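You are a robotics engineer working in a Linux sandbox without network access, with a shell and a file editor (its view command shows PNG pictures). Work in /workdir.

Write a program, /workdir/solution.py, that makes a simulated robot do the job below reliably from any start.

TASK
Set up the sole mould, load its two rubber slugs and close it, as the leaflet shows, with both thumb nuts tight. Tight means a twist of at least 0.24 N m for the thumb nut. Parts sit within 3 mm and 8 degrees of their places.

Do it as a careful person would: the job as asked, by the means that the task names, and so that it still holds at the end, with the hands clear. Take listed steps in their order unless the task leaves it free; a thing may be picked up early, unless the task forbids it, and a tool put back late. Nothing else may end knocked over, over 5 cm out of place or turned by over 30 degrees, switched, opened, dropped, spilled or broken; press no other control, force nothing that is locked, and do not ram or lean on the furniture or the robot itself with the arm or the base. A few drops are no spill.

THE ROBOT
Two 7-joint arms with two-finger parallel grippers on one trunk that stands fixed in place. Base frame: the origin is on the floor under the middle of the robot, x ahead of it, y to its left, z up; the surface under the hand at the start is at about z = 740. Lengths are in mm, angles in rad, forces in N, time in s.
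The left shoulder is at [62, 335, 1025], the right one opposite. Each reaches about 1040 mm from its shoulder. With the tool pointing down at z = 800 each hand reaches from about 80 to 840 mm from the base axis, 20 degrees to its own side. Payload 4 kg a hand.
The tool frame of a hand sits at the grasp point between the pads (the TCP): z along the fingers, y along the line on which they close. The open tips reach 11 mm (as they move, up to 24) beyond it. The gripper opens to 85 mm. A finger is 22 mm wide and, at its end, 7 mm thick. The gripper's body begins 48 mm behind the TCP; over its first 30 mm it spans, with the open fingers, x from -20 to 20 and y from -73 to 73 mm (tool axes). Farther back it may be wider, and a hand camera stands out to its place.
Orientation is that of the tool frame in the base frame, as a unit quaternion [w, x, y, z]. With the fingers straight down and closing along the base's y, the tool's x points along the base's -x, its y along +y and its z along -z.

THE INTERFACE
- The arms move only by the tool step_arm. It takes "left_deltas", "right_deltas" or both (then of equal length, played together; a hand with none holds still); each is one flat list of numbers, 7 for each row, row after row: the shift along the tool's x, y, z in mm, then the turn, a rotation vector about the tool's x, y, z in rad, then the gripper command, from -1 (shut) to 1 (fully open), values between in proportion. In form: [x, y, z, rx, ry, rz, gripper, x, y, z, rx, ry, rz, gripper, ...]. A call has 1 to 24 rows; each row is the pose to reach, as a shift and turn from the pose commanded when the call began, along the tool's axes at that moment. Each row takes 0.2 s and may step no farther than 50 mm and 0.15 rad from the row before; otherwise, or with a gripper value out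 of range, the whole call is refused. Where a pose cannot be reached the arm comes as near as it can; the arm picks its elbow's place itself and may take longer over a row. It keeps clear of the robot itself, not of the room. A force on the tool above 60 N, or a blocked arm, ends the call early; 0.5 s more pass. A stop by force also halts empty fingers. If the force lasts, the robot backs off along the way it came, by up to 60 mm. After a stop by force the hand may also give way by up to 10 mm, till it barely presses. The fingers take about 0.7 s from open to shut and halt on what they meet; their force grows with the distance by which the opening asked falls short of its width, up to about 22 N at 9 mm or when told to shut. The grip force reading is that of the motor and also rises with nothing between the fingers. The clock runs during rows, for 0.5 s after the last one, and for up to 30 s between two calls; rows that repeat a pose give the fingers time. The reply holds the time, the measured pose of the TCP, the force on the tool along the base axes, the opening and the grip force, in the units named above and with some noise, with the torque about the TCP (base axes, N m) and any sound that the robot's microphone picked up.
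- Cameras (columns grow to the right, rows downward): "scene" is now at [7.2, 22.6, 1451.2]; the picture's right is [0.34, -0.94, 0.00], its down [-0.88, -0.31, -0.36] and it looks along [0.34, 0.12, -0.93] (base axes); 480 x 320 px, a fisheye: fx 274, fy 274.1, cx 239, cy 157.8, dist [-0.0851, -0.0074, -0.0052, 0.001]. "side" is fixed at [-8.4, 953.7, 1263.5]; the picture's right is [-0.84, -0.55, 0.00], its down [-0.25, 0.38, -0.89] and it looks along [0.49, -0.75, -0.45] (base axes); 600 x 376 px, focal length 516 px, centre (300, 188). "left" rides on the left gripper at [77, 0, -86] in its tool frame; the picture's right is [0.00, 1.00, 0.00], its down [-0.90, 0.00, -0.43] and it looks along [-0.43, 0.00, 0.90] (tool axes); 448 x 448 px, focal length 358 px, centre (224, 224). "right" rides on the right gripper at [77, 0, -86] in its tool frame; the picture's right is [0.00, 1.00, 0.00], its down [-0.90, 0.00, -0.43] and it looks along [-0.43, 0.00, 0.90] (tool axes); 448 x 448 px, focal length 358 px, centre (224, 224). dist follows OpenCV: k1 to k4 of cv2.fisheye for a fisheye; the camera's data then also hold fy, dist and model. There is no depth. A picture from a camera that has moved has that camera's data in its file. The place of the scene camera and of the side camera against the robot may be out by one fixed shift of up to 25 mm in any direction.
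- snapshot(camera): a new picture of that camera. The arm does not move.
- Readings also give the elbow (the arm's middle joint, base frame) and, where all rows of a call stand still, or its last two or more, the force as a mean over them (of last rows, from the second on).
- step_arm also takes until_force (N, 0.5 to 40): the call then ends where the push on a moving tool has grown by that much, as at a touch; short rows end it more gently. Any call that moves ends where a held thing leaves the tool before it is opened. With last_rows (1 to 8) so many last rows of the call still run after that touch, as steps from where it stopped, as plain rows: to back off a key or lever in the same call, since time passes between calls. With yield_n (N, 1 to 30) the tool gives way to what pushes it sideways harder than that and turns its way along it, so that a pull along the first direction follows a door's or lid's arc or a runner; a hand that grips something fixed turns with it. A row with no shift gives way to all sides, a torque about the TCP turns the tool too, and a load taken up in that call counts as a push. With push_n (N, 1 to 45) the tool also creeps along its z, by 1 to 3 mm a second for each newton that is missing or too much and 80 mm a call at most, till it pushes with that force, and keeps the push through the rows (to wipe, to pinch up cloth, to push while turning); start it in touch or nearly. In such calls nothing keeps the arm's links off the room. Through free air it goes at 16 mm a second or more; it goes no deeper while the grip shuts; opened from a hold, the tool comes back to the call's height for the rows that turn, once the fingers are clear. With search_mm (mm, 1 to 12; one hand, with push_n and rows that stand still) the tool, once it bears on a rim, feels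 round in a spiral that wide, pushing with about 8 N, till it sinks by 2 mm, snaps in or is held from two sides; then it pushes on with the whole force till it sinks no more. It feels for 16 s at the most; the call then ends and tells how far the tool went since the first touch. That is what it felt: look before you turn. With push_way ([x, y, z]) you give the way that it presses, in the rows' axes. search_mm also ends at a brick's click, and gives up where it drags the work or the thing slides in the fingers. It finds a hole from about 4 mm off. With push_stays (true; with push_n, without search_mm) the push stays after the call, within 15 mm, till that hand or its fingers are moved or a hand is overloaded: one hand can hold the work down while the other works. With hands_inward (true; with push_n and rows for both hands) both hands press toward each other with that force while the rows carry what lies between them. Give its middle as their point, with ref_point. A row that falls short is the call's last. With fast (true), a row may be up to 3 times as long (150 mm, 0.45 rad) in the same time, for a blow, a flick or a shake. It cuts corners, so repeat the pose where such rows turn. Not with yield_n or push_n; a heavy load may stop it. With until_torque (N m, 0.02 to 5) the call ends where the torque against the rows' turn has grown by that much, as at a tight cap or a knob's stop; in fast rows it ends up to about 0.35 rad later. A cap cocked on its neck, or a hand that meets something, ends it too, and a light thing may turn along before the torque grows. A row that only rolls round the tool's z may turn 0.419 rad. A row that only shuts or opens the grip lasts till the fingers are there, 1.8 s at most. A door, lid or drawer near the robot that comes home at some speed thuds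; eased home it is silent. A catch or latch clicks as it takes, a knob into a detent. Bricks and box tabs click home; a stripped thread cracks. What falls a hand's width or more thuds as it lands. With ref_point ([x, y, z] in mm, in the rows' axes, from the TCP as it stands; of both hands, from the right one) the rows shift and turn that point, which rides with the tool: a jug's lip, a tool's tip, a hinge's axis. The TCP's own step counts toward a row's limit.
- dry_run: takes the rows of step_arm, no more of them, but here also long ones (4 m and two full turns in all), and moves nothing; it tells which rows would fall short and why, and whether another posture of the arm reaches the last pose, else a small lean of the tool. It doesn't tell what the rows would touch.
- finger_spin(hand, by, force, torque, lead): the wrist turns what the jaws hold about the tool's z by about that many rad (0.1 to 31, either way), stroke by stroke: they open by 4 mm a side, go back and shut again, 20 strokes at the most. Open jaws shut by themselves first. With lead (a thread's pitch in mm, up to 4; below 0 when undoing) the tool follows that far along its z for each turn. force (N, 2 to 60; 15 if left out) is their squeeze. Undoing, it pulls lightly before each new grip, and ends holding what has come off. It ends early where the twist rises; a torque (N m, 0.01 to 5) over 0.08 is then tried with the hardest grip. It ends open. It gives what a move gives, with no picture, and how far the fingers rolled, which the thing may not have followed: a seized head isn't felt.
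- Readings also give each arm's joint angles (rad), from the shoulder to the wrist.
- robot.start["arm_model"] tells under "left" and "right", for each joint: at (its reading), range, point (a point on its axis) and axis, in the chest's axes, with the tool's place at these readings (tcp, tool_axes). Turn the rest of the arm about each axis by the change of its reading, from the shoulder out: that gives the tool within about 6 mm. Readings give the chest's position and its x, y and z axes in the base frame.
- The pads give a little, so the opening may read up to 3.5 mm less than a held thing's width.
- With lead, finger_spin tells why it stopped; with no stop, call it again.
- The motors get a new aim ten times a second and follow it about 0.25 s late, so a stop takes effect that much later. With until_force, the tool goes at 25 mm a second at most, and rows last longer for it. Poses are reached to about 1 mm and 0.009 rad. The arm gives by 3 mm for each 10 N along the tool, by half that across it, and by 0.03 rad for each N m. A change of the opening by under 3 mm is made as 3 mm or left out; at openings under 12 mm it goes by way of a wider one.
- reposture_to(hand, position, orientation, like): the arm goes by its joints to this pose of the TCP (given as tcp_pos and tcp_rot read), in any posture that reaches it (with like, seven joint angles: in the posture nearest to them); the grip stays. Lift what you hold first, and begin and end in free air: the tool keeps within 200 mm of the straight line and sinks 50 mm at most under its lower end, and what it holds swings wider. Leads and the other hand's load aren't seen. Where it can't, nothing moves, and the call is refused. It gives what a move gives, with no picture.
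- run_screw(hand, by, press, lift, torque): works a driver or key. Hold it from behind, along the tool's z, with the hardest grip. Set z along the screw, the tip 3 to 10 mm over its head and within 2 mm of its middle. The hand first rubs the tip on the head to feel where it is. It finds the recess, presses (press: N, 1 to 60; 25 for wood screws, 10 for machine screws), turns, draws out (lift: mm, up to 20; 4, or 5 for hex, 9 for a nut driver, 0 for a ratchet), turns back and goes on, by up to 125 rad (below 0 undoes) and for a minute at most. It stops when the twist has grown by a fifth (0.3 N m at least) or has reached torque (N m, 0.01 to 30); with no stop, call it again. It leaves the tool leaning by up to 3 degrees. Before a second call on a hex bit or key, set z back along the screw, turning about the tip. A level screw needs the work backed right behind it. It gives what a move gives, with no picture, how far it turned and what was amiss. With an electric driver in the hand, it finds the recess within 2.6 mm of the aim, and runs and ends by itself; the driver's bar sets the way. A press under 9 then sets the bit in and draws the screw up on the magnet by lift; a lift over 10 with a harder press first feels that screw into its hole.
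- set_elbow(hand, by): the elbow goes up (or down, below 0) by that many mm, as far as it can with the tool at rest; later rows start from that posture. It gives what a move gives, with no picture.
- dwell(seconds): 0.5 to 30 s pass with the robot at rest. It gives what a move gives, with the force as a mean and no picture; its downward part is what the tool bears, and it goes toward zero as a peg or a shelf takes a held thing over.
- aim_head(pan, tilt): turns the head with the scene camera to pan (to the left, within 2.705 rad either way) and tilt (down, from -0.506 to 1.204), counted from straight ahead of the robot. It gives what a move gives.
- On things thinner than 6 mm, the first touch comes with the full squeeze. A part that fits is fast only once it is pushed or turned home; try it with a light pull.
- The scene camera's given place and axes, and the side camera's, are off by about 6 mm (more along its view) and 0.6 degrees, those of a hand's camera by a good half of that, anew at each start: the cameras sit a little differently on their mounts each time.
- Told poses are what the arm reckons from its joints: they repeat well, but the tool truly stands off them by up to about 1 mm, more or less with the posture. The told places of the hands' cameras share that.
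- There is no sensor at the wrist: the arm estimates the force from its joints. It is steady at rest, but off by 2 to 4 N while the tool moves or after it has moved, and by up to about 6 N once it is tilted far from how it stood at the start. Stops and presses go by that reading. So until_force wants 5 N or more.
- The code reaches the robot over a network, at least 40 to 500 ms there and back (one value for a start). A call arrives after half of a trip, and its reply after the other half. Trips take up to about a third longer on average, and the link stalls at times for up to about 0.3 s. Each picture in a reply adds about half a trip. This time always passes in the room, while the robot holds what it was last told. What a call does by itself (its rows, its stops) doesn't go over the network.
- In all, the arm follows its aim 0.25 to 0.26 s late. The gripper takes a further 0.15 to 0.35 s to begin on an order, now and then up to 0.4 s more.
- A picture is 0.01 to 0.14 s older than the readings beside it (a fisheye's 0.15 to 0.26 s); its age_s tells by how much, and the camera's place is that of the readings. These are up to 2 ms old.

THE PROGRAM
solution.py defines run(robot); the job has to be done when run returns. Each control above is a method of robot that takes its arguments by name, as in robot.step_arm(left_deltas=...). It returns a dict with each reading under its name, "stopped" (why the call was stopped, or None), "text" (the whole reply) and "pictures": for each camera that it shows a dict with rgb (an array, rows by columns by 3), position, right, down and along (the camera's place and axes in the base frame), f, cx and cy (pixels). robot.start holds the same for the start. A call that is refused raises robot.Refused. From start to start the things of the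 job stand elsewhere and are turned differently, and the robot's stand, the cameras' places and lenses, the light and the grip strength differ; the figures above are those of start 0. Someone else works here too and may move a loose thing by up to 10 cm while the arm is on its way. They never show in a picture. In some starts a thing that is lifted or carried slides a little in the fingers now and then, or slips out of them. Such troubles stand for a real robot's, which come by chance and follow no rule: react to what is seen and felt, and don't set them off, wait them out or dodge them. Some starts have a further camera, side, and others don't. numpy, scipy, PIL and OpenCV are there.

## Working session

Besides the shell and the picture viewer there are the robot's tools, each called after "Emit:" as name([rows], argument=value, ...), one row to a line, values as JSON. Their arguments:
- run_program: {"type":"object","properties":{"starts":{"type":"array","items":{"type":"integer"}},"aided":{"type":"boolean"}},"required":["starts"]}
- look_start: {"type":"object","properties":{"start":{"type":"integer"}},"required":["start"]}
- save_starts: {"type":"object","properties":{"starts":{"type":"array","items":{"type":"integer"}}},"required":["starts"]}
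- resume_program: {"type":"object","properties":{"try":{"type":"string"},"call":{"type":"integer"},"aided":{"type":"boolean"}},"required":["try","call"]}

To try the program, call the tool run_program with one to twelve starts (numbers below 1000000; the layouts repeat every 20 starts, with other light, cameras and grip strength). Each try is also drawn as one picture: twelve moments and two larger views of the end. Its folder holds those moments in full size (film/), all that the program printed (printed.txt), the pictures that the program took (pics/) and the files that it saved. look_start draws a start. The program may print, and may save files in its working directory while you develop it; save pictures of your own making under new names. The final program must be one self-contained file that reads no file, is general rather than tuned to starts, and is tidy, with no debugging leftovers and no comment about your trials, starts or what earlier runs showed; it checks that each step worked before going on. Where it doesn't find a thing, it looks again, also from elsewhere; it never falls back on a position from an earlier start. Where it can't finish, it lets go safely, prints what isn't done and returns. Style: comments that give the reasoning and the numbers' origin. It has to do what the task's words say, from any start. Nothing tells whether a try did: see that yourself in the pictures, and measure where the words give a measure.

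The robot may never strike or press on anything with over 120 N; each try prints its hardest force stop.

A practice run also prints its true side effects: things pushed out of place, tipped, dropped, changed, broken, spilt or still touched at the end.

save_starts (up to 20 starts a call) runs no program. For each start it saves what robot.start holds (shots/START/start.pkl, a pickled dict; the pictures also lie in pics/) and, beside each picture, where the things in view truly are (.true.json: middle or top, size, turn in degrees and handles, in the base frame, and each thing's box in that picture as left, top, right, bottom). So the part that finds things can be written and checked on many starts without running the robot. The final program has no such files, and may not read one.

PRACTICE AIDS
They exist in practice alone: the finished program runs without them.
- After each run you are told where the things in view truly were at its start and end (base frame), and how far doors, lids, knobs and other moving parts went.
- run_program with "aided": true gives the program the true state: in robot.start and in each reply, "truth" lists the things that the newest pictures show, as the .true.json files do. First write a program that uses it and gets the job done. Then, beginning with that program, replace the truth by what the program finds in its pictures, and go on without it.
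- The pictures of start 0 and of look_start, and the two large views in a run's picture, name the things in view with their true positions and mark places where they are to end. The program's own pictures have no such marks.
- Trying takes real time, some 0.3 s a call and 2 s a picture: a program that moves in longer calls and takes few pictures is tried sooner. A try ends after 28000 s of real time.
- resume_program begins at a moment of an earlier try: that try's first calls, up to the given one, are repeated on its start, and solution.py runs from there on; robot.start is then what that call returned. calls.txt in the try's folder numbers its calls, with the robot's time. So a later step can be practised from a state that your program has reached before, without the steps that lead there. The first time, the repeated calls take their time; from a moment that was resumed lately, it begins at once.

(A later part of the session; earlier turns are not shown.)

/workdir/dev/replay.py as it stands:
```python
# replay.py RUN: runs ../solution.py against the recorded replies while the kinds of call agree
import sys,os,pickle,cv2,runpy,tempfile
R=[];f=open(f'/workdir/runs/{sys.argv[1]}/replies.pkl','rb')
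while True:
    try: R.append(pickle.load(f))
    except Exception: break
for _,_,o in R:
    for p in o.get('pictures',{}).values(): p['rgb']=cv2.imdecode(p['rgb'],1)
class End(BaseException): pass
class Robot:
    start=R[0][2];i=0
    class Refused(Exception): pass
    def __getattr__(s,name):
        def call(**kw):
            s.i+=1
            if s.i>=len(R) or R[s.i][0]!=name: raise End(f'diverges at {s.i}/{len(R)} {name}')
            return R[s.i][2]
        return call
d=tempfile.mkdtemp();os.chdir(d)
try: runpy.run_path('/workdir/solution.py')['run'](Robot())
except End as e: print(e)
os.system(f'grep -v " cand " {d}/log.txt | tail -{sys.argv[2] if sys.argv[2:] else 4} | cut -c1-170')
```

```bash
cd /workdir; cat src/g_job.py | head -c 29000
```

```text
# ----------------------------------------------------------------------------
# The job
# ----------------------------------------------------------------------------
STAND_OFF = 40  # from here the camera has the whole of a small part in sight beyond the fingertips
HOVER = 12      # a load waits this far above its pins or holes while it is lined up
TOUCH = 7       # N; the force reading wanders by up to 4 N while the arm moves
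TORQUE = 0.32   # N m; a third over the 0.24 asked, for the error of the reading
PATIENCE = 9   # rounds without a further part fitted, before the job is given up
PITCH = 1.5     # of the studs' thread


class Job:
    def __init__(self, robot):
        self.robot, self.scene = robot, Scene()
        self.hands = [Hand(robot, side) for side in ("left", "right")]
        self.lost_at = {}  # for a shape, where one of its kind was last missed
        self.sightings = {}  # for a hand, where it last saw the base
        self.surveyed = self.audit_due = False
        self.turns = []  # for each time that a nut was turned, whether it was tight already

    # ---- looking ----
    def go(self, hand, goal):
        """Only one hand is over the table at a time."""
        relief = Relief(self.scene.things())
        for other in self.hands:
            if other is not hand and gap(other.pose, other.park)[0] > 10:
                other.travel(other.park, relief)
        hand.travel(goal, relief)

    def look(self, hands, point, height, sides):
        """A picture of a point by the hand that is best placed for it."""
        relief = Relief(self.scene.things())
        options = [(*hand.viewpoint(point, height, relief, sides), hand) for hand in hands]
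        cost, goal, hand = min(options, key=lambda option: option[0] + 1.5 * (gap(option[2].pose, option[2].park)[0] < 10))
        if not np.isfinite(cost):
            raise Trouble("no camera gets to that place")
        self.go(hand, goal)
        if hand.opening < 80:
            hand.grip(85)
        return hand.view()

    def look_twice(self, point, height):
        """Two pictures from sides a right angle or more apart, which between them show heights."""
        first = self.look(self.hands, point, height, range(0, 360, 15))
        side = heading(first.tool[:3, 0])
        return [first, self.look([first.hand], point, height, (side - 110, side + 110))]

    def survey(self):
        """Picture the whole table, calibrate the hand cameras on it and find the parts."""
        scene, views = self.scene, []
        aside, scene.fixtures, scene.loose = RANDOM.uniform(-15, 15), [], []  # a second survey sees from other places
        for hand in self.hands:
            hand.read(self.robot.set_elbow(hand=hand.side, by=200))
        # From 330 mm up a picture spans 400 mm; the last row leans outwards to see beyond the arm's reach.
        rows = [(300, 1070, 12), (480, 1070, 12), (600, 1090, -10)]
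        for hand, columns in zip(self.hands, ((200, 410, 620), (-40, -290))):
            for i, y in enumerate(columns):
                for x, z, tilt in rows[::-1] if i % 2 else rows:
                    x = min(x, 560) if y > 500 else x
                    yaw = min(0, heading((x + 77, y) - hand.shoulder[:2]) - 40)
                    self.go(hand, pose((x, y + aside, z)) @ turn(z=yaw) @ turn(y=tilt) @ DOWN @ shift(-77, 0, 86))
                    views.append(hand.view())
            own = [view for view in views if view.hand is hand]
            hand.gains = colour_gains([view.image for view in own])
            sight_pads(hand, own)
        scene.find_fixtures(self.hands, views)
        base, *racks = [thing.place for thing in scene.fixtures[:3]]
        for hand, point in zip(self.hands[::-1], (np.mean(racks, axis=0), base - 18 * UP)):
            views += [self.look([hand], point, 250, [heading(point - hand.shoulder) + side]) for side in (135, 45, -45, -135)]
        scene.sharpen(self.hands, views)
        scene.loose = scene.racked_pins()
        scene.discover(views, [shape for shape in PARTS if shape is not GUIDE_PIN])
        self.surveyed = True
        note('survey', scene=scene, hands=self.hands)  #DEV

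    def hunt(self, shape):
        """Look for one more loose thing of a shape, outwards from where it was missed."""
        scene = self.scene
        centre = self.lost_at.get(shape, scene.mould()[:3, 3])[:2]
        spots = centre + 170 * np.array(list(itertools.product(range(-5, 6), range(-8, 9))))
        spots = spots[scene.on_table(spots, -40)]
        known = len(scene.loose)
        for spot in sorted(spots, key=lambda spot: norm(spot - centre)):
            if Relief([scene.fixture(LEAFLET)]).under(spot) > TABLE + 60:
                continue
            try:
                views = self.look_twice(np.r_[spot, TABLE + 15], 230)
            except Trouble:
                continue
            scene.discover(views, [shape], around(spot, 140 + shape.radius))
            if len(scene.loose) > known:
                return
        raise Impossible(f"a {shape.name} is nowhere to be seen")

    def measure(self, thing, views):
        """Find a loose thing's exact pose in close pictures. Someone may have moved it meanwhile."""
        scene, shape = self.scene, thing.shape
        others = scene.things(thing)
        scene.draw(views, others)
        found = settle(shape, views, thing.pose, others)
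        # The last picture is taken from nearest the grasp, so it shares the arm's error there.
        T, *ratings = refine(shape, views[-1:], found.pose, stiffness((2, 2, 0.15, 0.3, 0.3, 1)))
        note('measure', Thing(shape, T, score(*ratings)), views=views, joint=found.score, moved=T[:3, 3] - thing.place, last=T[:3, 3] - found.place, ratings=ratings)  #DEV
        if min(found.score, score(*ratings)) < 0.45:
            self.miss(thing)
            raise Trouble(f"the {shape.name} is not where it was")
        thing.pose, thing.score = T, found.score

    def miss(self, thing):
        self.scene.loose.remove(thing)
        self.lost_at[thing.shape] = thing.place

    def sight_mould(self, views):
        """The mould's axes as these pictures of one hand have them.

        The errors of arm and camera, about 1 mm, are the same for all in a
        picture and so drop out between a part and its seat. Where a load hides
        the base, the same hand's last sighting stands.
        """
        hand, base = views[-1].hand, self.scene.fixture(BASE).pose
        last = self.sightings.get(hand, base)
        T = refine(BASE, views, last, stiffness((1.2, 1.2, 0.3, 0.1, 0.1, 0.25)), raised(last, base[2, 3] - last[2, 3]))[0]
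        seen, distance = views[-1].match(unhidden(BASE, T, views[-1]), T[None])[:2]
        found = (seen * agreement(distance, 1.8)).sum()
        note('mould', Thing(BASE, T, found / max(seen.sum(), 1)), views=views, n=seen.sum(), off=offsets(T[None], base[None])[0][[0, 1, 2, 5]])  #DEV
        if found > 10 and found > 0.5 * seen.sum():
            last = self.sightings[hand] = pose(T[:3, 3], levelled(T)[:3, :3])
        elif seen.sum() > 60 and found < 0.3 * seen.sum():
            self.audit_due = True
            raise Trouble("the mould is not where it was")
        return last @ pose(-BASE.origin)

    def sight_load(self, hand, view, level=None):
        """Update where the load sits in the fingers; level is the height of its middle, if that is known."""
        shape, axes = hand.load.shape, view.tool[:3, :3]
        expected = view.tool @ hand.load.pose
        if level is not None:
            expected = raised(expected, level - expected[2, 3])
        fits = []
        # Held firm, it is where it was taken. If it has slid, then only along the pads.
        for give, n in (((0.7, 0.3, 0.5, 0.4, 0.8, 1.5), 12), ((3, 0.3, 3, 0.5, 7, 1.5), 100)):
            known, seeds = stiffness(give, axes), scatter(expected, n, give, axes)
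            if level is not None:
                known[2, 2], seeds[:, 2, 3] = 1 / 0.15 ** 2, level
            fits.append(refine(shape, [view], best_of(shape, [view], seeds, known, seeds[[0] * n]), known, expected))
        T, outline, _ = fits[1] if fits[1][1] > fits[0][1] + 0.1 else fits[0]
        note('load', Thing(shape, T, outline), views=[view], rated=[f[1] for f in fits], off=(offsets(T[None], (view.tool @ hand.load.pose)[None])[0].reshape(2, 3) @ axes).ravel())  #DEV
        hand.load.pose = inv(view.tool) @ T
        view.draw(shape.solids, T, 1.0)

    # ---- handling ----
    def fetch(self, things, seats):
        """Take hold of one of the things; returns the plan for it."""
        scene, shape = self.scene, things[0].shape
        plan = make_plan(self.hands, scene, things, seats)
        thing = plan.thing if plan else things[0]
        height = 150 + shape.radius
        if plan:
            side = heading(plan.take[:3, 0])
            views = [self.look([plan.hand], thing.place, height, (side - 80, side + 80))]
        else:
            views = self.look_twice(thing.place, height)
            self.measure(thing, views)
            plan = make_plan(self.hands, scene, [thing], seats)
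        for _ in range(4):
            if not plan:
                raise Trouble(f"no grip is free on the {shape.name}")
            note('plan', plan=plan)  #DEV
            hand, ready = plan.hand, backed_off(plan.take, STAND_OFF)
            distance, angle = gap(hand.pose, ready)
            if distance < 10 and angle < 12 and len(views) > 1:
                break
            hand.opening = plan.opening
            self.go(hand, ready)
            views.append(hand.view())
            self.measure(thing, views[-3:])
            plan = make_plan(self.hands, scene, [thing], seats)
        else:
            raise Trouble(f"the {shape.name} is hard to make out")
        hand.opening = plan.opening
        hand.move(ready)
        hand.feel(plan.take, TOUCH)
        short = gap(hand.pose, plan.take)[0]
        if short < 2.5:
            hand.grip(0)
        note('grasp', Thing(shape, plan.lying), short=short, width=hand.width, want=plan.grip.width, force=hand.force)  #DEV
        if short >= 2.5 or abs(hand.width - plan.grip.width) > 3.5:
            hand.grip(plan.opening)
            hand.move(ready)
            raise Trouble(f"the fingers did not get round the {shape.name}")
        # Closing has centred the part between the pads.
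        held = inv(hand.pose) @ plan.lying
        hand.load, hand.span = Thing(shape, shift(y=inv(plan.grip.tool)[1, 3] - held[1, 3]) @ held), hand.width
        scene.loose.remove(thing)
        if not self.over_mould(thing.place):
            hand.move(raised(hand.aim, 20), 5)
        elif not self.lift(hand, self.scene.mould()[2, 3] + 62 + shape.depth(thing.pose) - thing.place[2]):
            self.let_go(hand)
            raise Trouble(f"the {shape.name} is caught in the mould")
        return plan

    def line_up(self, plan, resting=None):
        """The tool's pose that puts the load in its place; resting is how high above that it stands on something."""
        hand, scene, shape = plan.hand, self.scene, plan.thing.shape
        view = hand.view()
        scene.draw([view], scene.things())
        self.sight_load(hand, view, None if resting is None else plan.goal[2, 3] + resting)
        goal = plan.goal
        if plan.seat:
            goal = self.sight_mould([view]) @ inv(scene.mould()) @ goal
        if plan.seat and plan.seat.hole:
            # A plate has play on its dowels, so a pin is aimed at the hole itself.
            mouth = shift(*goal[:2, 3], goal[2, 3] - shape.size[2] / 2 + plan.seat.entry)
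            goal = shift(*sight_rim(view, mouth, plan.seat.hole)[:2]) @ goal
        held = view.tool @ hand.load.pose
        if not shape.repeats:  # a round thing needs no turn about its axis
            goal = pose(goal[:3, 3], spin(swing(held[:3, 2], goal[:3, 2])) @ held[:3, :3])
        return goal @ inv(hand.load.pose)

    def deliver(self, plan):
        """Carry the load to its place, lower it until it stands there, and let go."""
        hand, shape, entry = plan.hand, plan.thing.shape, plan.seat.entry if plan.seat else 0
        self.go(hand, raised(plan.leave, entry + HOVER))
        goal, force = self.line_up(plan), TOUCH
        hand.move(raised(goal, entry + HOVER - 3))
        foot = shape.corners[shape.corners[:, 2] < 1.5 - shape.size[2] / 2]
        for attempt in range(8):
            if hand.pose[2, 3] < goal[2, 3] + entry + 3 or not hand.sink(raised(goal, entry + 3), TOUCH):
                note('near', err=hand.pose[:3, 3] - goal[:3, 3] - (entry + 3) * UP)  #DEV
                hand.aim = hand.pose  # so the next rows make up for what joint friction has left
                hand.sink(raised(goal, -4), force, (4, entry + 4))
                if plan.seat and plan.seat.hole and 4 < hand.pose[2, 3] - goal[2, 3] < entry - 1.2:
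                    note('binds', err=hand.pose[:3, 3] - goal[:3, 3], force=hand.force)  #DEV
                    hand.sink(raised(goal, -3), 2 * TOUCH, (3,))  # a pin is apt to bind just inside its hole
            short = hand.pose[2, 3] - goal[2, 3]
            note('down', err=hand.pose[:3, 3] - goal[:3, 3], force=hand.force, width=hand.width)  #DEV
            # A slug has no hole, so it is in place unless the touch shows that it has slid in the fingers.
            if not plan.seat or (short < 2 and (entry or short > -1.2 or attempt)):
                break
            # What a small part stands on tells its height, which one picture alone does not.
            stands = not shape.repeats and (-1.2 < short - entry < 2.5 or not entry)
            goal = self.line_up(plan, entry if stands else None)
            held = hand.pose @ hand.load.pose
            underside = abs(apply(held, foot * (1, 1, np.sign(held[2, 2])))[:, 2] - plan.goal[2, 3] + shape.size[2] / 2)
            note('under', low=underside.min(), high=underside.max())  #DEV
            # A part that is on its pins or in its hole already only has to be eased.
            engaged = underside.max() < entry - 2.5
            if (engaged and underside.max() < 3.5) or not self.lift(hand, 6 if engaged else entry + 6 - underside.min()):
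                break
            if shape.repeats:
                goal = self.line_up(plan)  # a long part tips in the fingers where it touches
            # Should the picture mislead, the later tries feel round its answer, by about the play in a hole.
            if attempt and entry:
                goal = shift(*circle(0.7 + 0.15 * attempt, n=8)[3 * attempt % 8]) @ goal
            if engaged:
                hand.feel(raised(goal, hand.pose[2, 3] - goal[2, 3]), 2 * TOUCH)
            else:
                hand.move(raised(goal, entry + 6))
            force = 2 * TOUCH if engaged else TOUCH
        else:
            raise Trouble(f"the {shape.name} does not go into its place")
        return self.let_go(hand)

    def lift(self, hand, height):
        """Draw the load straight up; False if it is caught, for the base would come with it."""
        return not hand.feel(raised(hand.aim, height), 2 * TOUCH)

    def let_go(self, hand):
        thing = Thing(hand.load.shape, hand.pose @ hand.load.pose)
        self.scene.loose.append(thing)
        hand.load = None
        hand.grip(hand.width + 7.5)
        hand.move(backed_off(hand.aim, STAND_OFF), 8)
        return thing

    def sits(self, thing, seat, views):
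        """Whether the pictures show the thing in the seat.

        A part on pins or in a hole is either home or far from it. A slug has
        to be seen well within the 3 mm allowed.
        """
        scene, shape = self.scene, thing.shape
        scene.draw(views, scene.things(thing))
        goal, known = scene.mould() @ seat.pose, stiffness((3, 3, 1, 2, 2, 3))
        T, *ratings = refine(shape, views, best_of(shape, views, scatter(goal, 12, (1, 1, 0.3, 0, 0, 0.5)), known), known, goal)
        for view in views:
            view.draw(shape.solids, T)
        off = inv(self.sight_mould(views) @ seat.pose) @ T
        note('seated', Thing(shape, T, score(*ratings)), views=views, off=off[:3, 3], turn=rotvec(off[:3, :3]), ratings=ratings)  #DEV
        return (score(*ratings) > 0.45 and norm(off[:2, 3]) < (3.5 if seat.entry else 2.2)
                and abs(off[2, 3]) < 3 and lean(off) < 5)

    def book(self, thing, seat, fitted):
        scene = self.scene
        scene.fitted.pop(seat, None)
        scene.loose = [other for other in scene.loose if other is not thing]
        if fitted:
            scene.fitted[seat] = Thing(thing.shape, scene.mould() @ seat.pose)
        else:
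            scene.loose.append(thing)
        return fitted

    def confirm(self, thing, seat, views):
        """Book a thing as fitted or as loose; it gets a second, closer look before it counts as loose."""
        return self.book(thing, seat, self.sits(thing, seat, views)
                         or self.sits(thing, seat, self.look_twice(thing.place, 150 + thing.shape.radius)))

    def audit(self):
        """Check the base, all fitted parts that can still be seen, and the seats that are next."""
        scene, base = self.scene, self.scene.fixture(BASE)
        views = self.look_twice(scene.mould()[:3, 3] + 15 * UP, 270)
        scene.draw(views, [*scene.fitted.values(), scene.fixture(LEAFLET)])
        # The lid may hide the stripe, so the outline alone has to show that the base has stayed.
        T, outline, _ = refine(BASE, views, base.pose, FLAT, scale=2.5)
        T = T if outline > 0.6 else find_base(views).pose
        note('base', Thing(BASE, T, outline), views=views, moved=gap(T, base.pose))  #DEV
        if np.dot(gap(T, base.pose), (1, 2)) > 3:
            scene.move_mould(T)
            self.sightings = {}
        for seat, thing in list(scene.fitted.items()):
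            scene.draw(views, scene.things(thing))
            if max(shown(view, thing) for view in views) > 0.7 and not self.confirm(thing, seat, views):
                print(f"a {thing.shape.name} has left its place")
        for seat in self.empty_seats():
            goal = Thing(seat.shape, scene.mould() @ seat.pose)
            thing = next((other for other in scene.loose if other.shape is seat.shape
                          and norm(other.place[:2] - goal.place[:2]) < 8), goal)
            if self.sits(thing, seat, views) and self.sits(thing, seat, self.look_twice(goal.place, 150 + seat.shape.radius)):
                self.book(thing, seat, True)
        self.audit_due = False

    def advance(self, seats):
        """Bring one part into one of the seats, or at least a stage nearer."""
        scene, shape = self.scene, seats[0].shape
        if sum(thing.shape is shape for thing in scene.loose) < len(seats):
            self.hunt(shape)
        # Whatever lies astray on the mould has to go first.
        things = [thing for thing in scene.loose if self.over_mould(thing.place)][:1]
        things = things or sorted((thing for thing in scene.loose if thing.shape is shape),
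                                  key=lambda thing: -thing.score)[:len(seats)]
        plan = self.fetch(things, seats if things[0].shape is shape else [])
        thing = self.deliver(plan)
        if plan.seat and not self.confirm(thing, plan.seat, [plan.hand.view()]):
            raise Trouble(f"the {shape.name} does not sit right")
        self.audit_due |= bool(plan.seat) and shape is RED  # the last sight of the inside

    def over_mould(self, point, margin=0):
        return (abs(apply(inv(self.scene.mould()), point)[:2]) < BASE.size[:2] / 2 + margin).all()

    def set_down(self, hand):
        """Put a load that cannot be fitted on a free spot, as it is held."""
        load, scene = hand.load, self.scene
        thing = Thing(load.shape, hand.pose @ load.pose)
        # Reckoned 6 mm up, as the fingertips may stand out under a load that has slid.
        grip, relief = Grip(shift(z=6 * np.sign(thing.pose[2, 2])) @ inv(load.pose), hand.width), Relief(scene.things())
        options = []
        for rest in rests(load.shape)[:2]:
            for site in free_sites(self.hands, scene, thing, rest):
                goals, _, costs = site.stances([hand], grip, relief)
                options += [(cost, goal) for cost, goal in zip(costs[0] + 9 * (rest is ON_SIDE), goals) if np.isfinite(cost)]
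        if not options:
            raise Trouble(f"there is no room to put the {load.shape.name} down")
        goal = min(options, key=lambda option: option[0])[1]
        self.deliver(Plan(0, hand, grip, thing, thing.pose, 0, None, goal))

    def recover(self):
        """Leave both hands empty, and note where a part fell."""
        for hand in self.hands:
            self.audit_due |= self.surveyed and self.over_mould(hand.pose[:3, 3], 40)
            if hand.load and hand.width > hand.span - 5:
                self.set_down(hand)
            if hand.load:
                self.lost_at[hand.load.shape], hand.load = hand.pose[:3, 3], None

    def screw(self, seat):
        """Give the nut on a stud some two and a half turns; True if it was tight on its collar already.

        In longer spells of turning the hand drifts off the nut's height, so each begins with a new look.
        """
        scene = self.scene
        nut, seated = scene.fitted[seat], scene.mould()[2, 3] + ON_COLLAR + NUT.size[2] / 2
        site = Site(nut, twins(NUT, nut.pose), scene.things(nut), (12,))
        plan = cheapest(self.hands, scene, [site], [site], [make_grip(NUT, 0, 0, 0, 0, 0, HOLDS[NUT][0][4], 0)])
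        if not plan:
            raise Trouble("no grip is free on the thumb nut")
        hand = plan.hand
        hand.opening = plan.opening
        self.go(hand, raised(plan.take, STAND_OFF))
        if hand.feel(pose(self.sight_nut(hand, nut) - plan.lying[:3, 3]) @ plan.take, TOUCH):
            raise Trouble("the fingers did not get round the thumb nut")
        height = hand.pose[2, 3]  #DEV
        reply = self.robot.finger_spin(hand=hand.side, by=15.0, force=15, torque=TORQUE, lead=PITCH)
        hand.read(reply)
        rolled, stopped = reply["fingers rolled"], reply["stopped"] or ""
        note('spin', rolled=rolled, strokes=reply["strokes"], stopped=stopped[-22:], sunk=height - hand.pose[2, 3], xy=hand.pose[:2, 3] - nut.place[:2], force=hand.force)  #DEV
        nut.pose = raised(nut.pose, max(-PITCH * rolled / (2 * np.pi), min(seated - nut.place[2], 0)))
        hand.grip(max(hand.width, plan.opening))
        hand.move(raised(hand.aim, STAND_OFF))
        return "torque asked" in stopped and rolled < 0.5 and nut.place[2] < seated + 3

    def sight_nut(self, hand, nut):
        """Update how far down its stud a nut is, and return its place as this hand sees it."""
        view = hand.view()
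        self.scene.draw([view], self.scene.things(nut))
        known = stiffness((1.5, 1.5, 3, 0.3, 0.3, 1))
        T, *ratings = refine(NUT, [view], best_of(NUT, [view], scatter(nut.pose, 20, (1, 1, 2, 0, 0, 0)), known), known)
        note('nut', Thing(NUT, T, score(*ratings)), views=[view], off=T[:3, 3] - nut.place, z=T[2, 3] - 8 - self.scene.mould()[2, 3], lid=[(t['centre'], t['tilt']) for t in REC.truth or [] if 'lid' in t['name']])  #DEV
        if score(*ratings) < 0.45:
            raise Trouble("the thumb nut is not on its stud")
        nut.pose = raised(nut.pose, T[2, 3] - nut.place[2])
        return T[:3, 3]

    def tighten(self):
        """Turn the nuts by turns, so that the lid stays level, until each is found tight after the other."""
        self.turns.append(self.screw(STEPS[-1][len(self.turns) % 2]))

    def empty_seats(self):
        """Those of the first step that is not complete."""
        steps = ([seat for seat in step if seat not in self.scene.fitted] for step in STEPS)
        return next(filter(None, steps), [])

    def left_to_do(self):
        if self.empty_seats():
            return f"the {self.empty_seats()[0].shape.name} and the parts after it are not fitted"
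        return None if self.turns[-2:] == [True, True] else "the thumb nuts are not tight"

    def work(self):
        """Go on step by step; after any trouble, clear the hands and look again."""
        best, idle, upset = 0, 0, False
        while self.left_to_do() and idle < PATIENCE:
            try:
                if upset:
                    self.recover()
                upset = False
                if not self.surveyed:
                    self.survey()
                elif self.audit_due:
                    self.audit()
                elif self.empty_seats():
                    self.advance(self.empty_seats())
                else:
                    self.tighten()
            except (Trouble, self.robot.Refused) as trouble:
                print(f"{trouble}; trying again")
                note('TROUBLE', text=str(trouble))  #DEV
                upset = True
            # The nuts have 9 mm to go each, which with the checks makes eight spells of turning.
            progress = len(self.scene.fitted) + min(len(self.turns), 8)
            best, idle = max(best, progress), 0 if progress > best else idle + 1

    def finish(self):
        """Put down whatever is still held, and take both hands away."""
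        for _ in range(3):
            try:
                self.recover()
                for hand in self.hands:
                    if gap(hand.pose, hand.park)[0] > 10:
                        hand.travel(hand.park, Relief(self.scene.things()))
                return
            except (Trouble, self.robot.Refused) as trouble:
                print(f"{trouble}; trying again")


def run(robot):
    job = Job(robot)
    try:
        job.work()
    except Impossible as reason:
        print(f"Giving up: {reason}.")
    job.finish()
    undone = job.left_to_do()
    print(f"Not done: {undone}." if undone else "The mould is loaded and closed, and both thumb nuts are tight.")
```

```bash
cd /workdir; cat src/e_hand.py; cat dev/tail.py dev/probe.py dev/mk.sh
```

```text
# ----------------------------------------------------------------------------
# The arms
# ----------------------------------------------------------------------------
UPPER_ARM, FOREARM, HAND_LENGTH = 421.0, 314.4, 309.4  # between the joints of arm_model
ROW_TURN = 7.0  # 24 such rows stay under half a turn, where a rotation vector would wrap


def surface(solids, step):
    points = []
    for solid in solids:
        spans = zip(solid.corners.min(0), solid.corners.max(0))
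        grid = np.array(list(itertools.product(*[np.linspace(a, b, int((b - a) / step) + 2) for a, b in spans])))
        depth = -(grid @ solid.planes[:, :3].T + solid.planes[:, 3]).max(1)
        points += [solid.corners, grid[(depth > -0.1) & (depth < step / 3)]]
    return np.vstack(points)


# Palm, motor housing, camera and wrist in tool axes, measured in pictures of the hand.
BODY = surface([block((-20, 20), (-25, 25), (-79, -47)), block((-53, 40), (-38, 38), (-127, -79)),
                block((40, 99), (-16, 16), (-127, -79)), block((-50, 80), (-50, 50), (-360, -127))], 25)


@functools.lru_cache(None)
def finger_points(width):
    solids = finger_solids(width)
    return np.vstack([surface(solids[0::3] + solids[1::3], 7), surface(solids[2::3], 14)])


def headroom(relief, poses, width, margin):
    """Least height of the hand over all that is within margin of it, for each pose."""
    return np.minimum(relief.headroom(poses, finger_points(round(width)), margin),
                      relief.headroom(poses, BODY, margin + 9) - 5)


def straight(start, end, step):
    distance, angle = gap(start, end)
    n = int(max(distance / step, angle / ROW_TURN)) + 1
    return [blend(start, end, (i + 1) / n) for i in range(n)]


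def flight(start, end, via, extra_turn):
    """Poses from start to end, turning evenly about the vertical; at a via point the fingers hang down."""
    places = np.array([start[:3, 3], *via, end[:3, 3]])
    leans = np.array([swing(-UP, start[:3, 2]), *[np.zeros(3) for _ in via], swing(-UP, end[:3, 2])])
    upright = spin(-leans[0]) @ start[:3, :3]
    yaw = wrap(heading(spin(-leans[-1]) @ end[:3, 0]) - heading(upright[:, 0])) + extra_turn
    rows = np.maximum(norm(np.diff(places, axis=0)) / 35, norm(np.diff(leans, axis=0)) / 4) + 0.01
    knots = np.r_[0, np.cumsum(rows)] / rows.sum()
    fastest = abs(yaw) + (norm(np.diff(leans, axis=0)) / np.diff(knots)).max()
    s = np.linspace(0, 1, int(max(rows.sum(), fastest / ROW_TURN)) + 2)
    places, leans = [np.transpose([np.interp(s, knots, column) for column in a.T]) for a in (places, leans)]
    poses = np.tile(np.eye(4), (len(s), 1, 1))
    poses[:, :3, 3], poses[:, :3, :3] = places, spin(leans) @ spin(np.outer(s * yaw, UP)) @ upright
    return poses


class Hand:
    def __init__(self, robot, side):
        self.robot, self.side = robot, side
        self.sign = sign = 1 if side == "left" else -1
        self.shoulder = np.add(robot.start["chest position"], (62, 335 * sign, 0))
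        self.park = pose((300, 580 * sign, 1020)) @ turn(z=-90) @ DOWN  # beyond the other hand's reach
        self.opening = 85.0
        self.load, self.span = None, 0.0  # the thing in the fingers, with its pose in tool axes, and its width
        self.read(robot.start)
        # A picture's told place strays from the told tool by up to 1.6 mm, so the camera is reckoned from the tool.
        picture = robot.start["pictures"][side]
        axes = Rotation.from_matrix(np.transpose([picture[axis] for axis in ("right", "down", "along")]))
        self.told_camera = self.camera = inv(self.pose) @ pose(picture["position"], axes.as_matrix())
        self.gains, self.pads = np.ones(3, np.float32), None

    def read(self, reply, aim=None):
        """Take the readings, and keep track of the commanded pose, from which all rows count.

        After an early end it is only known to be near the measured one. Joint
        friction scatters single readings by 0.5 mm, so later ones are averaged in.
        """
        def reading(name):
            return np.array(reply[f"{self.side}_{name}"], float)

        self.pose = pose(reading("tcp_pos"), Rotation.from_quat(np.roll(reading("tcp_rot"), -1)).as_matrix())
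        self.width, self.force, self.elbow = float(reading("gripper_width")), reading("contact_force"), reading("elbow")
        self.roll = np.degrees(reading("joint angles")[6])
        self.readings = 0 if aim is None else self.readings + 1
        self.aim = self.pose if aim is None else blend(aim, self.pose, max(1 / self.readings, 0.2))

    def posture(self, poses):
        """With the elbow up: its place, the wrist's distance, and the angles of the last three joints."""
        x, z = poses[..., :3, 0], poses[..., :3, 2]
        wrist = poses[..., :3, 3] - HAND_LENGTH * z - self.shoulder
        out, d = unit(wrist), np.clip(norm(wrist), 110, 735)[..., None]
        along = (UPPER_ARM ** 2 - FOREARM ** 2 + d ** 2) / (2 * d)
        elbow = along * out + np.sqrt(UPPER_ARM ** 2 - along ** 2) * unit(UP - out * out[..., 2:])
        forearm = unit(wrist - elbow)
        hinge = np.cross(forearm, z)
        roll = angle_between(np.cross(z, hinge), x) * np.where(dot(hinge, x) < 0, self.sign, -self.sign)
        return (elbow + self.shoulder, norm(wrist), angle_between(hinge, np.cross(UP, out)),
                angle_between(forearm, z), roll)

    def strain(self, poses, with_roll=True):
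        """0 for an easy pose, 1 near the arm's limits.

        The elbow's range allows 245 to 735 mm from shoulder to wrist; the wrist
        bends by 117 degrees and rolls by 175, and is singular when straight.
        """
        _, distance, twist, bend, roll = self.posture(poses)
        return np.max([(distance - 640) / 80, (330 - distance) / 70, (twist - 50) / 40, (bend - 95) / 17,
                       (35 - bend) / 20, (abs(roll) - 110) / 42 * with_roll, 0 * roll], axis=0)

    def play(self, poses, **options):
        """Run through poses, one to a row. Returns False if the arm did not get to the last."""
        for i in range(0, len(poses), 24):
            some = np.array(poses[i:i + 24])
            moves = inv(self.aim) @ some
            rows = np.c_[moves[:, :3, 3], np.radians(rotvec(moves[:, :3, :3])), [self.opening / 42.5 - 1] * len(some)]
            reply = self.robot.step_arm(**{f"{self.side}_deltas": rows.ravel().tolist()}, **options)
            early = reply["stopped"] or "push_n" in options or any("reach" in key for key in reply)
            self.read(reply, None if early else some[-1])
            if self.load and self.width < self.span - 5:
                raise Dropped(f"the {self.load.shape.name} left the fingers")
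            if early:
                return False
        return True

    def move(self, goal, step=15):
        """A short straight move through free air."""
        for _ in range(3):
            self.play(straight(self.aim, goal, step) + [goal])
            distance, angle = gap(self.pose, goal)
            if distance < 0.9 and angle < 0.6:
                return
            self.aim, self.readings = self.pose, 1
        if distance > 3 or angle > 2:
            raise Trouble(f"the {self.side} arm does not get to its pose")

    def feel(self, goal, force):
        """Go slowly to goal; True if something was met on the way. Short rows end it gently."""
        return not self.play(straight(self.aim, goal, 2.5), until_force=force)

    def sink(self, goal, force, slow=()):
        """Go straight down on to goal; True if something was met on the way.

        A stop takes effect 0.25 s late, so rows are short near the heights in slow, where a touch is likely.
        """
        heights = [self.aim[2, 3] - goal[2, 3]]
        while heights[-1] > 0:
            heights.append(max(heights[-1] - (1.2 if any(-3 < heights[-1] - h < 5 for h in slow) else 3.5), 0))
        return not self.play([raised(goal, height) for height in heights], until_force=force)

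    def grip(self, opening):
        self.opening = min(opening, 85.0)
        self.play([self.aim])

    def route(self, start, end, relief, load, width, roll=None):
        """Poses that go up, across and down, no higher than needed; None if the arm cannot follow any.

        A load is carried low, so that a slip does no harm, but 40 mm up, which
        clears all but the tallest parts wherever they may have been put.
        Empty fingers stay above those too. The wrist's roll, where it has been
        read, tells which way round the hand must turn to stay off its stop.
        """
        limit = max(1.1, *(self.strain(np.array([start, end]), False) + 0.1))
        middle = (start[:3, 3] + end[:3, 3]) / 2
        detours = [[middle + (x, y, 0)] for x in (0, -120, 120, -240) for y in (0, -120, 120)]
        found = []
        for via in [[]] + detours:
            for extra_turn in (0, 360, -360):
                poses = flight(start, end, via, extra_turn)
                rolls = np.degrees(np.unwrap(np.radians(self.posture(poses)[-1])))
                rolls = abs(rolls + (0 if roll is None else 360 * round((roll - rolls[0]) / 360)))
                if rolls[-1] > 180 or rolls.max() > max(155, rolls[0], rolls[-1]) + 8:
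                    continue
                if load:
                    points = apply(load.pose, load.shape.edges[::2, :3])
                    lift = np.maximum(14 - np.minimum(relief.headroom(poses, points, 21), headroom(relief, poses, width, 21)),
                                      TABLE + 40 - (poses[:, 2, :3] @ points.T + poses[:, 2, 3:]).min(1))
                else:
                    lift = np.maximum(20 - headroom(relief, poses, width, 21), TABLE + 100 - poses[:, 2, 3])
                apart = abs(np.subtract.outer(*[np.arange(len(poses))] * 2))
                poses[:, 2, 3] = (poses[:, 2, 3] + np.maximum(lift, 0) - 15 * np.maximum(apart - 1, 0)).max(1)
                if self.strain(poses, False).max() < limit:
                    found.append((len(poses) + lift.max() / 5, poses))
            if found and not via and lift.max() < 130:
                break
        if not found:
            return None
        poses = min(found, key=lambda entry: entry[0])[1]
        # The arm follows a row late; a repeated pose keeps it from cutting the corners.
        return straight(start, poses[0], 30) + list(poses) + [poses[-1]] + straight(poses[-1], end, 25) + [end]

    def travel(self, goal, relief):
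        for _ in range(3):
            poses = self.route(self.aim, goal, relief, self.load, self.width, self.roll)
            if poses is None:
                break
            arrived = self.play(poses)
            # The arm lets its elbow drift, and then meets limits that it need not.
            if norm(self.posture(self.pose)[0] - self.elbow) > 70:
                self.read(self.robot.set_elbow(hand=self.side, by=200), self.aim if arrived else None)
            if arrived:
                distance, angle = gap(self.pose, goal)
                return self.move(goal) if distance > 0.9 or angle > 0.6 else None
        raise Trouble(f"the {self.side} arm finds no way")

    def picture(self):
        return self.robot.snapshot(camera=self.side)["pictures"][self.side]

    def view(self):
        return View(self.picture(), self)

    def viewpoint(self, point, height, relief, sides):
        """The cost and the pose of the best look at a point from that height.

        Sides are the headings in which the camera should best stand off the hand.
        """
        centred = DOWN @ shift(0.477 * height - 77, 0, 86 - height)  # the camera looks 25.5 degrees aslant
        yaws, leans = np.array(list(itertools.product(range(0, 360, 15), (0, -13, 13, -26, 26)))).T
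        poses = np.array([pose(point) @ turn(z=yaw + 180) @ turn(y=lean) @ centred for yaw, lean in zip(yaws, leans)])
        cramped = np.maximum(20 - headroom(relief, poses, 85, 21), 0)
        poses[:, 2, 3] += cramped
        sight = point + np.linspace(0.15, 1, 18)[:, None, None] * (poses[:, :3] @ (77, 0, -86, 1) - point)
        hidden = (relief.under(sight, 6) > sight[..., 2] + 5).any(0)
        strain = self.strain(poses)
        costs = (abs(wrap(np.subtract.outer(yaws, sides))).min(1) / 50 + abs(leans) / 26 + (leans < 0) * 0.3
                 + cramped / 30 + 3 * hidden + np.where(strain < 1, strain, np.inf))
        return costs.min(), poses[costs.argmin()]
import pickle,time,os,traceback
class Rec:
    def __init__(s,r):
        s.r=r;s.start=r.start;s.Refused=r.Refused;s.n=0;s.t=0;s.f=open('replies.pkl','wb');s.truth=None;s.save('start',{},r.start)
    def save(s,name,kw,o):
        o=dict(o);o['pictures']={k:{**p,'rgb':cv2.imencode('.png',np.asarray(p['rgb']))[1]} for k,p in o.get('pictures',{}).items()}
        pickle.dump((name,kw,o),s.f);s.f.flush()
    def __getattr__(s,name):
        def call(**kw):
            o=getattr(s.r,name)(**kw);s.n+=1;s.t=o.get('time_s',s.t);s.save(name,kw,o)
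            if name=='snapshot': s.truth=o.get('truth')
            x=[k for k in o if not k.startswith(('left_','right_','chest','head','text','truth','time_s','pictures','stopped','fingers r','stops so','strokes','taken','stopped')) and 'allow a turn' not in k and o[k]!='row 1']
            st=o['stopped']
            if x or (st and 'changed by as much' not in st and name!='finger_spin'): note('reply',stopped=st and st[:110],extra={k:o[k] for k in x})
            return o
        return call
REC=None;LOG=None;NOTES=None;SAVED={}
def fmt(v):
    if isinstance(v,(list,tuple,np.ndarray)) and not isinstance(v,str): return '['+' '.join(fmt(x) for x in v)+']'
    if isinstance(v,(float,np.floating)): return f'{v:.2f}'.rstrip('0').rstrip('.') if abs(v)<1 else f'{v:.1f}'
    return str(v)
def pack(t): return (t.shape.name,t.pose.copy(),t.score)
def note(tag,thing=None,views=(),quiet=False,scene=None,hands=None,plan=None,**kw):
    if REC is None or quiet: return
    o=f'{REC.n} {REC.t:.0f}s {tag}'
    if thing:
        o+=f' {thing.shape.name} s{thing.score:.2f}'
        if tag in('measure','cand'):o+=f' {fmt(thing.place)} t{lean(thing.pose):.0f}'
        tr=[t for t in REC.truth or [] if norm(thing.place-t['centre'])<12 and thing.shape.name.split()[0] in t['name']] if tag!='cand' else []
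        if tr: o+=f" tru{fmt(thing.place-tr[0]['centre'])}t{tr[0].get('tilt')}"
    if plan:
        pit=angle_between(-plan.grip.tool[:3,2],UP);o+=f" {plan.hand.side} {plan.thing.shape.name} c{plan.cost:.1f} p{pit:.0f} o{plan.opening-plan.grip.width:.0f} {'seat' if plan.seat else 'RELAY'}{fmt(plan.goal[:2,3].round())}"
    if scene: o+=' '+fmt(scene.mould()[:3,3])+' '+' '.join(f'{sum(t.shape is s for t in scene.loose)}' for s in PARTS)+' fix'+fmt([t.score for t in scene.fixtures])
    o+=''.join(f' {k}={fmt(v)}' for k,v in kw.items());LOG.write(o+'\n');LOG.flush()
    for v in views:
        if not hasattr(v,'id'):
            v.id=len(SAVED);SAVED[v.id]=1;pickle.dump(('view',v.id,v.hand.side,cv2.imencode('.png',v.image)[1],None,v.f,v.centre,v.tool,v.width,v.hand.camera,v.hand.gains),NOTES)
    sc=JOB.scene
    pickle.dump(('note',o,thing and pack(thing),[v.id for v in views],[[pack(t) for t in l] for l in(sc.fixtures,sc.fitted.values(),sc.loose)],sc.rim,[(h.camera,h.gains) for h in JOB.hands],REC.truth),NOTES);NOTES.flush()
_run=run;_Job=Job
def Job(robot):
    global JOB
    JOB=_Job(robot);return JOB
def run(robot):
    global REC,LOG,NOTES
    REC=Rec(robot);LOG=open('log.txt','w');NOTES=open('notes.pkl','wb');t=time.time();c=time.process_time()
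    try: _run(REC)
    except Exception: LOG.write(traceback.format_exc());print('CRASH')
    finally: note('END',real=time.time()-t,cpu=time.process_time()-c)
_finish=_Job.finish
def finish(job):
    if not job.left_to_do():
        for seat in STEPS[-1]:
            scene=job.scene;nut=scene.fitted[seat];site=Site(nut,twins(NUT,nut.pose),scene.things(nut),(12,))
            plan=cheapest(job.hands,scene,[site],[site],[make_grip(NUT,0,0,0,0,0,HOLDS[NUT][0][4],0)]);h=plan.hand;h.opening=plan.opening
            job.go(h,raised(plan.take,STAND_OFF));h.feel(pose(job.sight_nut(h,nut)-plan.lying[:3,3])@plan.take,TOUCH)
            M=lambda:REC.dwell(seconds=.5)[h.side+'_wrist_torque'][2]
            free=M();h.grip(0);m0=M();y0=heading(h.pose[:3,0]);L=[]
            for i in range(8):
                h.read(REC.step_arm(**{h.side+'_deltas':[0,0,0,0,0,-.012,-1]*2}));L.append((wrap(heading(h.pose[:3,0])-y0),M()-m0))
            note('probe',free=free,m0=m0,yaw=[a for a,b in L],M=[b for a,b in L]);h.grip(plan.opening);h.move(raised(h.aim,40))
    _finish(job)
_Job.finish=finish
cd /workdir
if [ $# -eq 0 ]; then cat src/*.py | grep -v '#DEV$' > solution.py; else cat src/*.py "$@" > solution.py; fi
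python3 -c "import ast;ast.parse(open('/workdir/solution.py').read())"
```

```bash
cd /workdir; cat src/f_plan.py; cat dev/tries.py dev/slides.py dev/lg.sh
```

```text
# ----------------------------------------------------------------------------
# Which hand takes which part, how, and where to
# ----------------------------------------------------------------------------
class Seat:
    """A place in the mould. A part first meets its pins, or a hole that wide, at the height entry above it."""

    def __init__(self, shape, x, y, z, entry, hole=0):
        self.shape, self.entry, self.hole = shape, entry, hole
        self.pose = shift(x, y, z) @ pose(shape.origin)


# The leaflet's steps. The insert goes first while there is room for the fingers
# on both its sides. The halves are held apart by their play on the pins, or the
# second catches on the first. A nut comes to rest on the start of the thread.
STEPS = [
    [Seat(INSERT, 0, 0, 0, 7)], [Seat(HEEL, 0, 0, 0, 7)], [Seat(TOE, 0, 0, 0, 7)],
    [Seat(CORE_PIN, x, y, 0, 10, 11) for x, y in CORE_HOLES],
    [Seat(SLUG, x, y, 10, 0) for x, y in ((-43.5, 0), (43.5, 0))],
    [Seat(GUIDE_PIN, x, y, -16, 16, 10.4) for x, y in GUIDE_HOLES],
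    [Seat(SILVER, 0, 0.8, 0, 42)], [Seat(RED, 0, -0.8, 0, 42)],
    [Seat(LID, 0, 0, 26, 34)],
    [Seat(COLLAR, x, y, 34, 26) for x, y in STUDS],
    [Seat(NUT, x, y, 53.5, 6.5) for x, y in STUDS],
]
ON_COLLAR = 44  # the height of a nut that is screwed home

# Where the middle between the fingertips may go (x, y, z as drawn), the heading
# of the pads, the part's width there, and a cost. The tips stay 2 mm or more
# above whatever is beside the part in the mould.
HOLDS = {
    INSERT: [(0, 0, 2, 90, 23.8, 0), (0, 9, 2, 90, 23.8, 0.8), (0, -9, 2, 90, 23.8, 0.8), (0, -0.3, 2, 0, 54, 2.5)],
    HEEL: [(-42, -0.1, 2, 0, 47.6, 0), (-45, 0, 2, 90, 65, 2.5)],
    TOE: [(38, 0.1, 2, 0, 59.1, 0), (45, 3, 2, 90, 65, 2.5)],
    SILVER: [(0, 39.8, 13, 0, 26.5, 0), (-20, 38.6, 13, 0, 27, 1.5)],
    RED: [(0, -40.2, 13, 0, 25.3, 0), (-20, -39.2, 13, 0, 25.5, 1.5), (20, -41, 13, 0, 22.5, 1.5)],
    LID: [(0, 0, 26, 0, 16.1, 0)],
    CORE_PIN: [(0, 0, 12.5, 0, 9.9, 0), (0, 0, 16, 0, 9.9, 1), (5, 0, 12.5, 0, 9.9, 1), (-5, 0, 12.5, 0, 9.9, 1)],
    GUIDE_PIN: [(0, 0, 32, 0, 9.9, 0), (0, 0, 43, 0, 9.9, 1)],
    SLUG: [(0, 0, 2.5, 0, 26, 0), (5, 0, 2.5, 0, 26, 1), (-5, 0, 2.5, 0, 26, 1)],
    COLLAR: [(0, 0, 2, 0, 23.3, 0), (5, 0, 2, 0, 23.3, 1), (-5, 0, 2, 0, 23.3, 1)],
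    NUT: [(0, 0, 4, 0, 31.3, 0), (0, 0, 10.5, 0, 31.3, 1.5)],
}
PAD = 11.0  # half a finger's width


class Grip:
    """A way to hold a thing: the tool's pose in the thing's own axes."""

    def __init__(self, tool, width, cost=0.0):
        self.tool, self.width, self.cost = tool, width, cost


def make_grip(shape, x, y, z, yaw, pitch, width, cost):
    """A pitch leans the hand about the line on which it closes."""
    tips = pose(-shape.origin) @ shift(x, y, z) @ turn(z=yaw) @ turn(y=pitch) @ DOWN
    return Grip(tips @ shift(z=-tip(width)), width, cost)


def top_grips(shape):
    return [make_grip(shape, x, y, z + PAD * np.sin(np.radians(abs(pitch))), yaw + back, pitch, width, cost + abs(pitch) / 15)
            for x, y, z, yaw, width, cost in HOLDS[shape] for pitch in (0, -14, 14, -26, 26)
            for back in ((0, 180) if shape.repeats else (0,))]


def side_grips(shape):
    """For a round thing on its side. To stand it up, the hand leans one way in taking it and
    the other way in setting it down; the pads' corners have to clear the table both times."""
    if shape.repeats:
        return []
    width, length, found = HOLDS[shape][0][4], shape.size[2], []
    for pitch in (35, 45, 55, 90, 135):
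        sin, cos = np.sin(np.radians(pitch)), np.cos(np.radians(pitch))
        beyond = min(width / 2 - 1.2 - PAD * abs(cos), 4 * sin)
        z = max(1.5 + PAD * sin, length / 2 - 6 * cos)
        heights = {90: (length / 2, length / 2 - 5, length / 2 + 5), 135: (length - 1.5 - PAD * sin,)}.get(pitch, (z,))
        if shape is GUIDE_PIN and pitch < 90:
            heights = (17.5 + PAD * sin,)  # above the 16 mm that go into the base
        found += [make_grip(shape, -side * beyond, 0, z, 0, side * pitch, width, 3) for side in (-1, 1) for z in heights]
    return found


def twins(shape, T):
    """The poses in which a thing looks as it does in T."""
    if shape.repeats:
        return np.array([T @ turn(z=angle) for angle in range(0, 360, shape.repeats)])
    if 2 < lean(T) < 178:
        T = T @ turn(z=heading(T[2]))  # begin where the fingers close along a level line
    ends = (np.eye(4), UPSIDE_DOWN) if shape in (CORE_PIN, SLUG, COLLAR) else (np.eye(4),)
    return np.array([T @ end @ turn(z=angle) for end in ends for angle in range(0, 360, 15)])


def backed_off(tools, distance):
    """Tool poses moved as steeply upwards as the pads can slide along what is between them."""
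    closing = tools[..., :3, 1]
    out = tools.copy()
    out[..., :3, 3] += distance * unit(UP - closing * closing[..., 2:])
    return out


class Site:
    """Where a thing is to be taken or left, in any of some poses, with the fingers wider by any of spares."""

    def __init__(self, what, poses, others, spares, cost=0.0):
        self.what, self.poses, self.spares, self.cost = what, poses, spares, cost
        self.relief = Relief(others, around(poses[0, :3, 3], 130), 1.5)

    def room(self, tools, width):
        """By how much each tool pose may be out before a finger hits something, and the opening for it."""
        best, opening = np.full(len(tools), -1.0), np.zeros(len(tools))
        way = np.vstack([backed_off(tools, distance) for distance in (0, 15, 35)])
        for spare in self.spares:
            alive = self.relief.headroom(tools, finger_points(round(width)), 0) > 0.3
            for margin in (0, 1.5, 3, 4.5, 7.5):
                alive &= (self.relief.headroom(way, finger_points(round(width + spare)), margin) > 0.3).reshape(3, -1).all(0)
                better = alive & (min(margin, spare / 2) > best)
                best[better], opening[better] = min(margin, spare / 2), width + spare
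        return best, opening

    def stances(self, hands, grip, relief):
        """The thing's poses that allow this grip, the openings, and the costs for each hand."""
        tools = self.poses @ grip.tool
        strains = np.array([np.maximum(hand.strain(tools), hand.strain(raised(tools, 70))) for hand in hands])
        usable = (strains < 1).any(0) & (tools[:, 2, 2] < -0.5) & (relief.headroom(tools, BODY, 6) > 5)
        if not usable.any():
            return self.poses[:0], np.zeros(0), strains[:, :0]
        tools, strains = tools[usable], strains[:, usable]
        margin, opening = self.room(tools, grip.width)
        costs = self.cost + 5 / (1 + np.maximum(margin, 0)) + 3 * abs(tools[:, 2, 1]) + 1.5 * strains ** 2
        return self.poses[usable], opening, np.where((strains < 1) & (margin >= 0), costs, np.inf)


class Plan:
    def __init__(self, cost, hand, grip, thing, lying, opening, seat, goal):
        self.cost, self.hand, self.grip, self.thing, self.opening, self.seat = cost, hand, grip, thing, opening, seat
        self.lying, self.goal = lying, goal  # the thing's pose before and after
        self.take, self.leave = lying @ grip.tool, goal @ grip.tool


def cheapest(hands, scene, sources, targets, choice):
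    """The best plan to bring one of the sources to one of the targets by a choice of grips, or None."""
    relief, plans = Relief(scene.things()), []
    for grip in sorted(choice, key=lambda grip: grip.cost):
        if len(plans) > 8 and grip.cost + 1.5 > min(plan.cost for plan in plans):
            break
        takes = [(site, *site.stances(hands, grip, relief)) for site in sources]
        takes = [take for take in takes if np.isfinite(take[-1]).any()]
        leaves = [(site, *site.stances(hands, grip, relief)) for site in targets if takes]
        for (source, lying, opening, first), (target, goals, _, second) in itertools.product(takes, leaves):
            for i, hand in enumerate(hands):
                # Small turns and short ways are preferred, so a hand keeps to the plan that it has begun.
                tools = lying @ grip.tool
                costs = (grip.cost + first[i] + norm(tools[:, :3, 3] - hand.pose[:3, 3]) / 1500
                         + np.minimum(angle_between(tools[:, :3, 0], hand.pose[:3, 0]), 30) / 100)[:, None] + second[i]
                costs += angle_between(tools[:, None, :3, 0], (goals @ grip.tool)[:, :3, 0]) / 300
                if np.isfinite(costs).any():
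                    a, b = np.unravel_index(costs.argmin(), costs.shape)
                    plans.append(Plan(costs[a, b], hand, grip, source.what, lying[a], opening[a], target.what, goals[b]))
    for plan in sorted(plans, key=lambda plan: plan.cost)[:20]:
        load = Thing(plan.thing.shape, inv(plan.grip.tool))
        if plan.hand.route(plan.take, raised(plan.leave, 45), Relief(scene.things(plan.thing)), load, plan.grip.width):
            return plan
    return None


def free_sites(hands, scene, thing, rest):
    """Some level, empty places within easy reach of both hands, for a thing to wait in the given attitude."""
    others, shape = scene.things(thing), thing.shape
    relief, mould = Relief(others), scene.mould()
    lowest = cv2.erode(relief.height, relief.disc(6))
    spots = relief.grid[::6, ::6].reshape(-1, 2)
    spots = spots[scene.on_table(spots, shape.radius + 25)]
    reach = np.array([norm(spots - hand.shoulder[:2]) for hand in hands])
    awkward = (np.maximum(reach - 560, 0).sum(0) + 2 * np.maximum(370 - reach, 0).sum(0)) / 100
    sites = []
    for yaw in (0, 90, -90, 180) if shape.repeats else (0,):
        poses = np.tile(mould @ turn(z=yaw) @ rest, (len(spots), 1, 1))
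        level = relief.under(spots)
        poses[:, :3, 3] = np.c_[spots, level + shape.depth(rest)]
        points = shape.edges[::3, :3] @ poses[:, :3, :3].transpose(0, 2, 1) + poses[:, None, :3, 3]
        even = (level < TABLE + 10) & (lowest[relief.cells(points)].min(1) > level - 1)
        crowded = [relief.under(points, margin).max(1) > level + 1 for margin in (12, 24, 39, 60)]
        costs = np.where(even & ~crowded[0], awkward + np.dot((1.5, 0.7, 0.3), crowded[1:]), np.inf)
        costs += abs(yaw) / 90 + norm(spots - thing.place[:2]) / 600 + 0.2 * RANDOM.random(len(spots))
        for _ in range(4):
            i = costs.argmin()
            if np.isfinite(costs[i]):
                turns = [twins(shape, pose(poses[i, :3, 3], spin(angle * UP) @ poses[i, :3, :3]))
                         for angle in (range(0, 360, 45) if rest is ON_SIDE else (0,))]
                sites.append(Site(None, np.vstack(turns), others, (8,), costs[i]))
                costs[norm(spots - spots[i]) < 90] = np.inf
    return sites


def make_plan(hands, scene, things, seats):
    """Straight into a seat if one grip serves both ends; else to a place from which the next try is easier."""
    shape = things[0].shape
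    every = top_grips(shape) + side_grips(shape)
    sources = [Site(thing, twins(shape, thing.pose), scene.things(thing), (16, 10, 6)) for thing in things]
    others = [thing for thing in scene.things() if thing not in things]
    targets = [Site(seat, twins(shape, scene.mould() @ seat.pose), others, (7,)) for seat in seats]
    # A slanting grip is too rough for a seat, but a guide pin is too slim to be stood on the table.
    plan = seats and cheapest(hands, scene, sources, targets, every if shape is GUIDE_PIN else top_grips(shape))
    for rest, source in itertools.product(rests(shape)[:2], sources):
        if not plan and (rest is not ON_SIDE or lean(source.what.pose) > 50):
            plan = cheapest(hands, scene, [source], free_sites(hands, scene, source.what, rest), every)
    return plan
import re,sys,glob
for r in sorted(glob.glob('/workdir/runs/'+sys.argv[1])):
    o=[];cur=None
    for l in open(r+'/log.txt'):
        w=l.split()
        if len(w)<3: continue
        if w[2]=='grasp': cur=[w[0],w[3],[]];o.append(cur)
        elif w[2]=='down' and cur: cur[2].append(float(re.search(r'err=\[\S+ \S+ (\S+)\]',l).group(1)))
    print(r[-11:],len(o),'; '.join(f"{a} {b} {' '.join(f'{x:.0f}' for x in c)}" for a,b,c in o if len(c)>1))
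import re,sys,glob
for r in sorted(glob.glob('/workdir/runs/'+sys.argv[1])):
    first=False;o=[]
    for l in open(r+'/log.txt'):
        if ' grasp ' in l: first=True
        elif ' load ' in l and first:
            first=False
            off=[float(x) for x in re.search(r'off=\[([^]]*)\]',l).group(1).split()]
            if max(abs(off[0]),abs(off[2]))>1.6 or abs(off[4])>2.2: o.append(l.split()[0]+' '+l.split()[3]+' '+str([off[0],off[2],off[4]]))
    print(r[-11:],'; '.join(o))
# lg.sh run from to [pattern]
grep -v " cand " /workdir/runs/$1/log.txt | awk -v a=$2 -v b=$3 '$1>=a && $1<=b' | grep -E "${4:-.}" | sed 's/ ratings=.*//; s/ last=.*//; s/ want=[^ ]*//; s/ force=\[[^]]*\]//' | cut -d' ' -f1,3- | cut -c1-140
```

```bash
cd /workdir; sh dev/mk.sh dev/tail.py dev/probe.py; timeout 500 python3 dev/replay.py 016_start62 2 2>&1 | tail -5 | cut -c1-200
```

```text
369 713s under low=0.12 high=10.9
370 714s END real=41.0 cpu=41.2
the heel plate is not where it was; trying again
diverges at 371/555 snapshot
```

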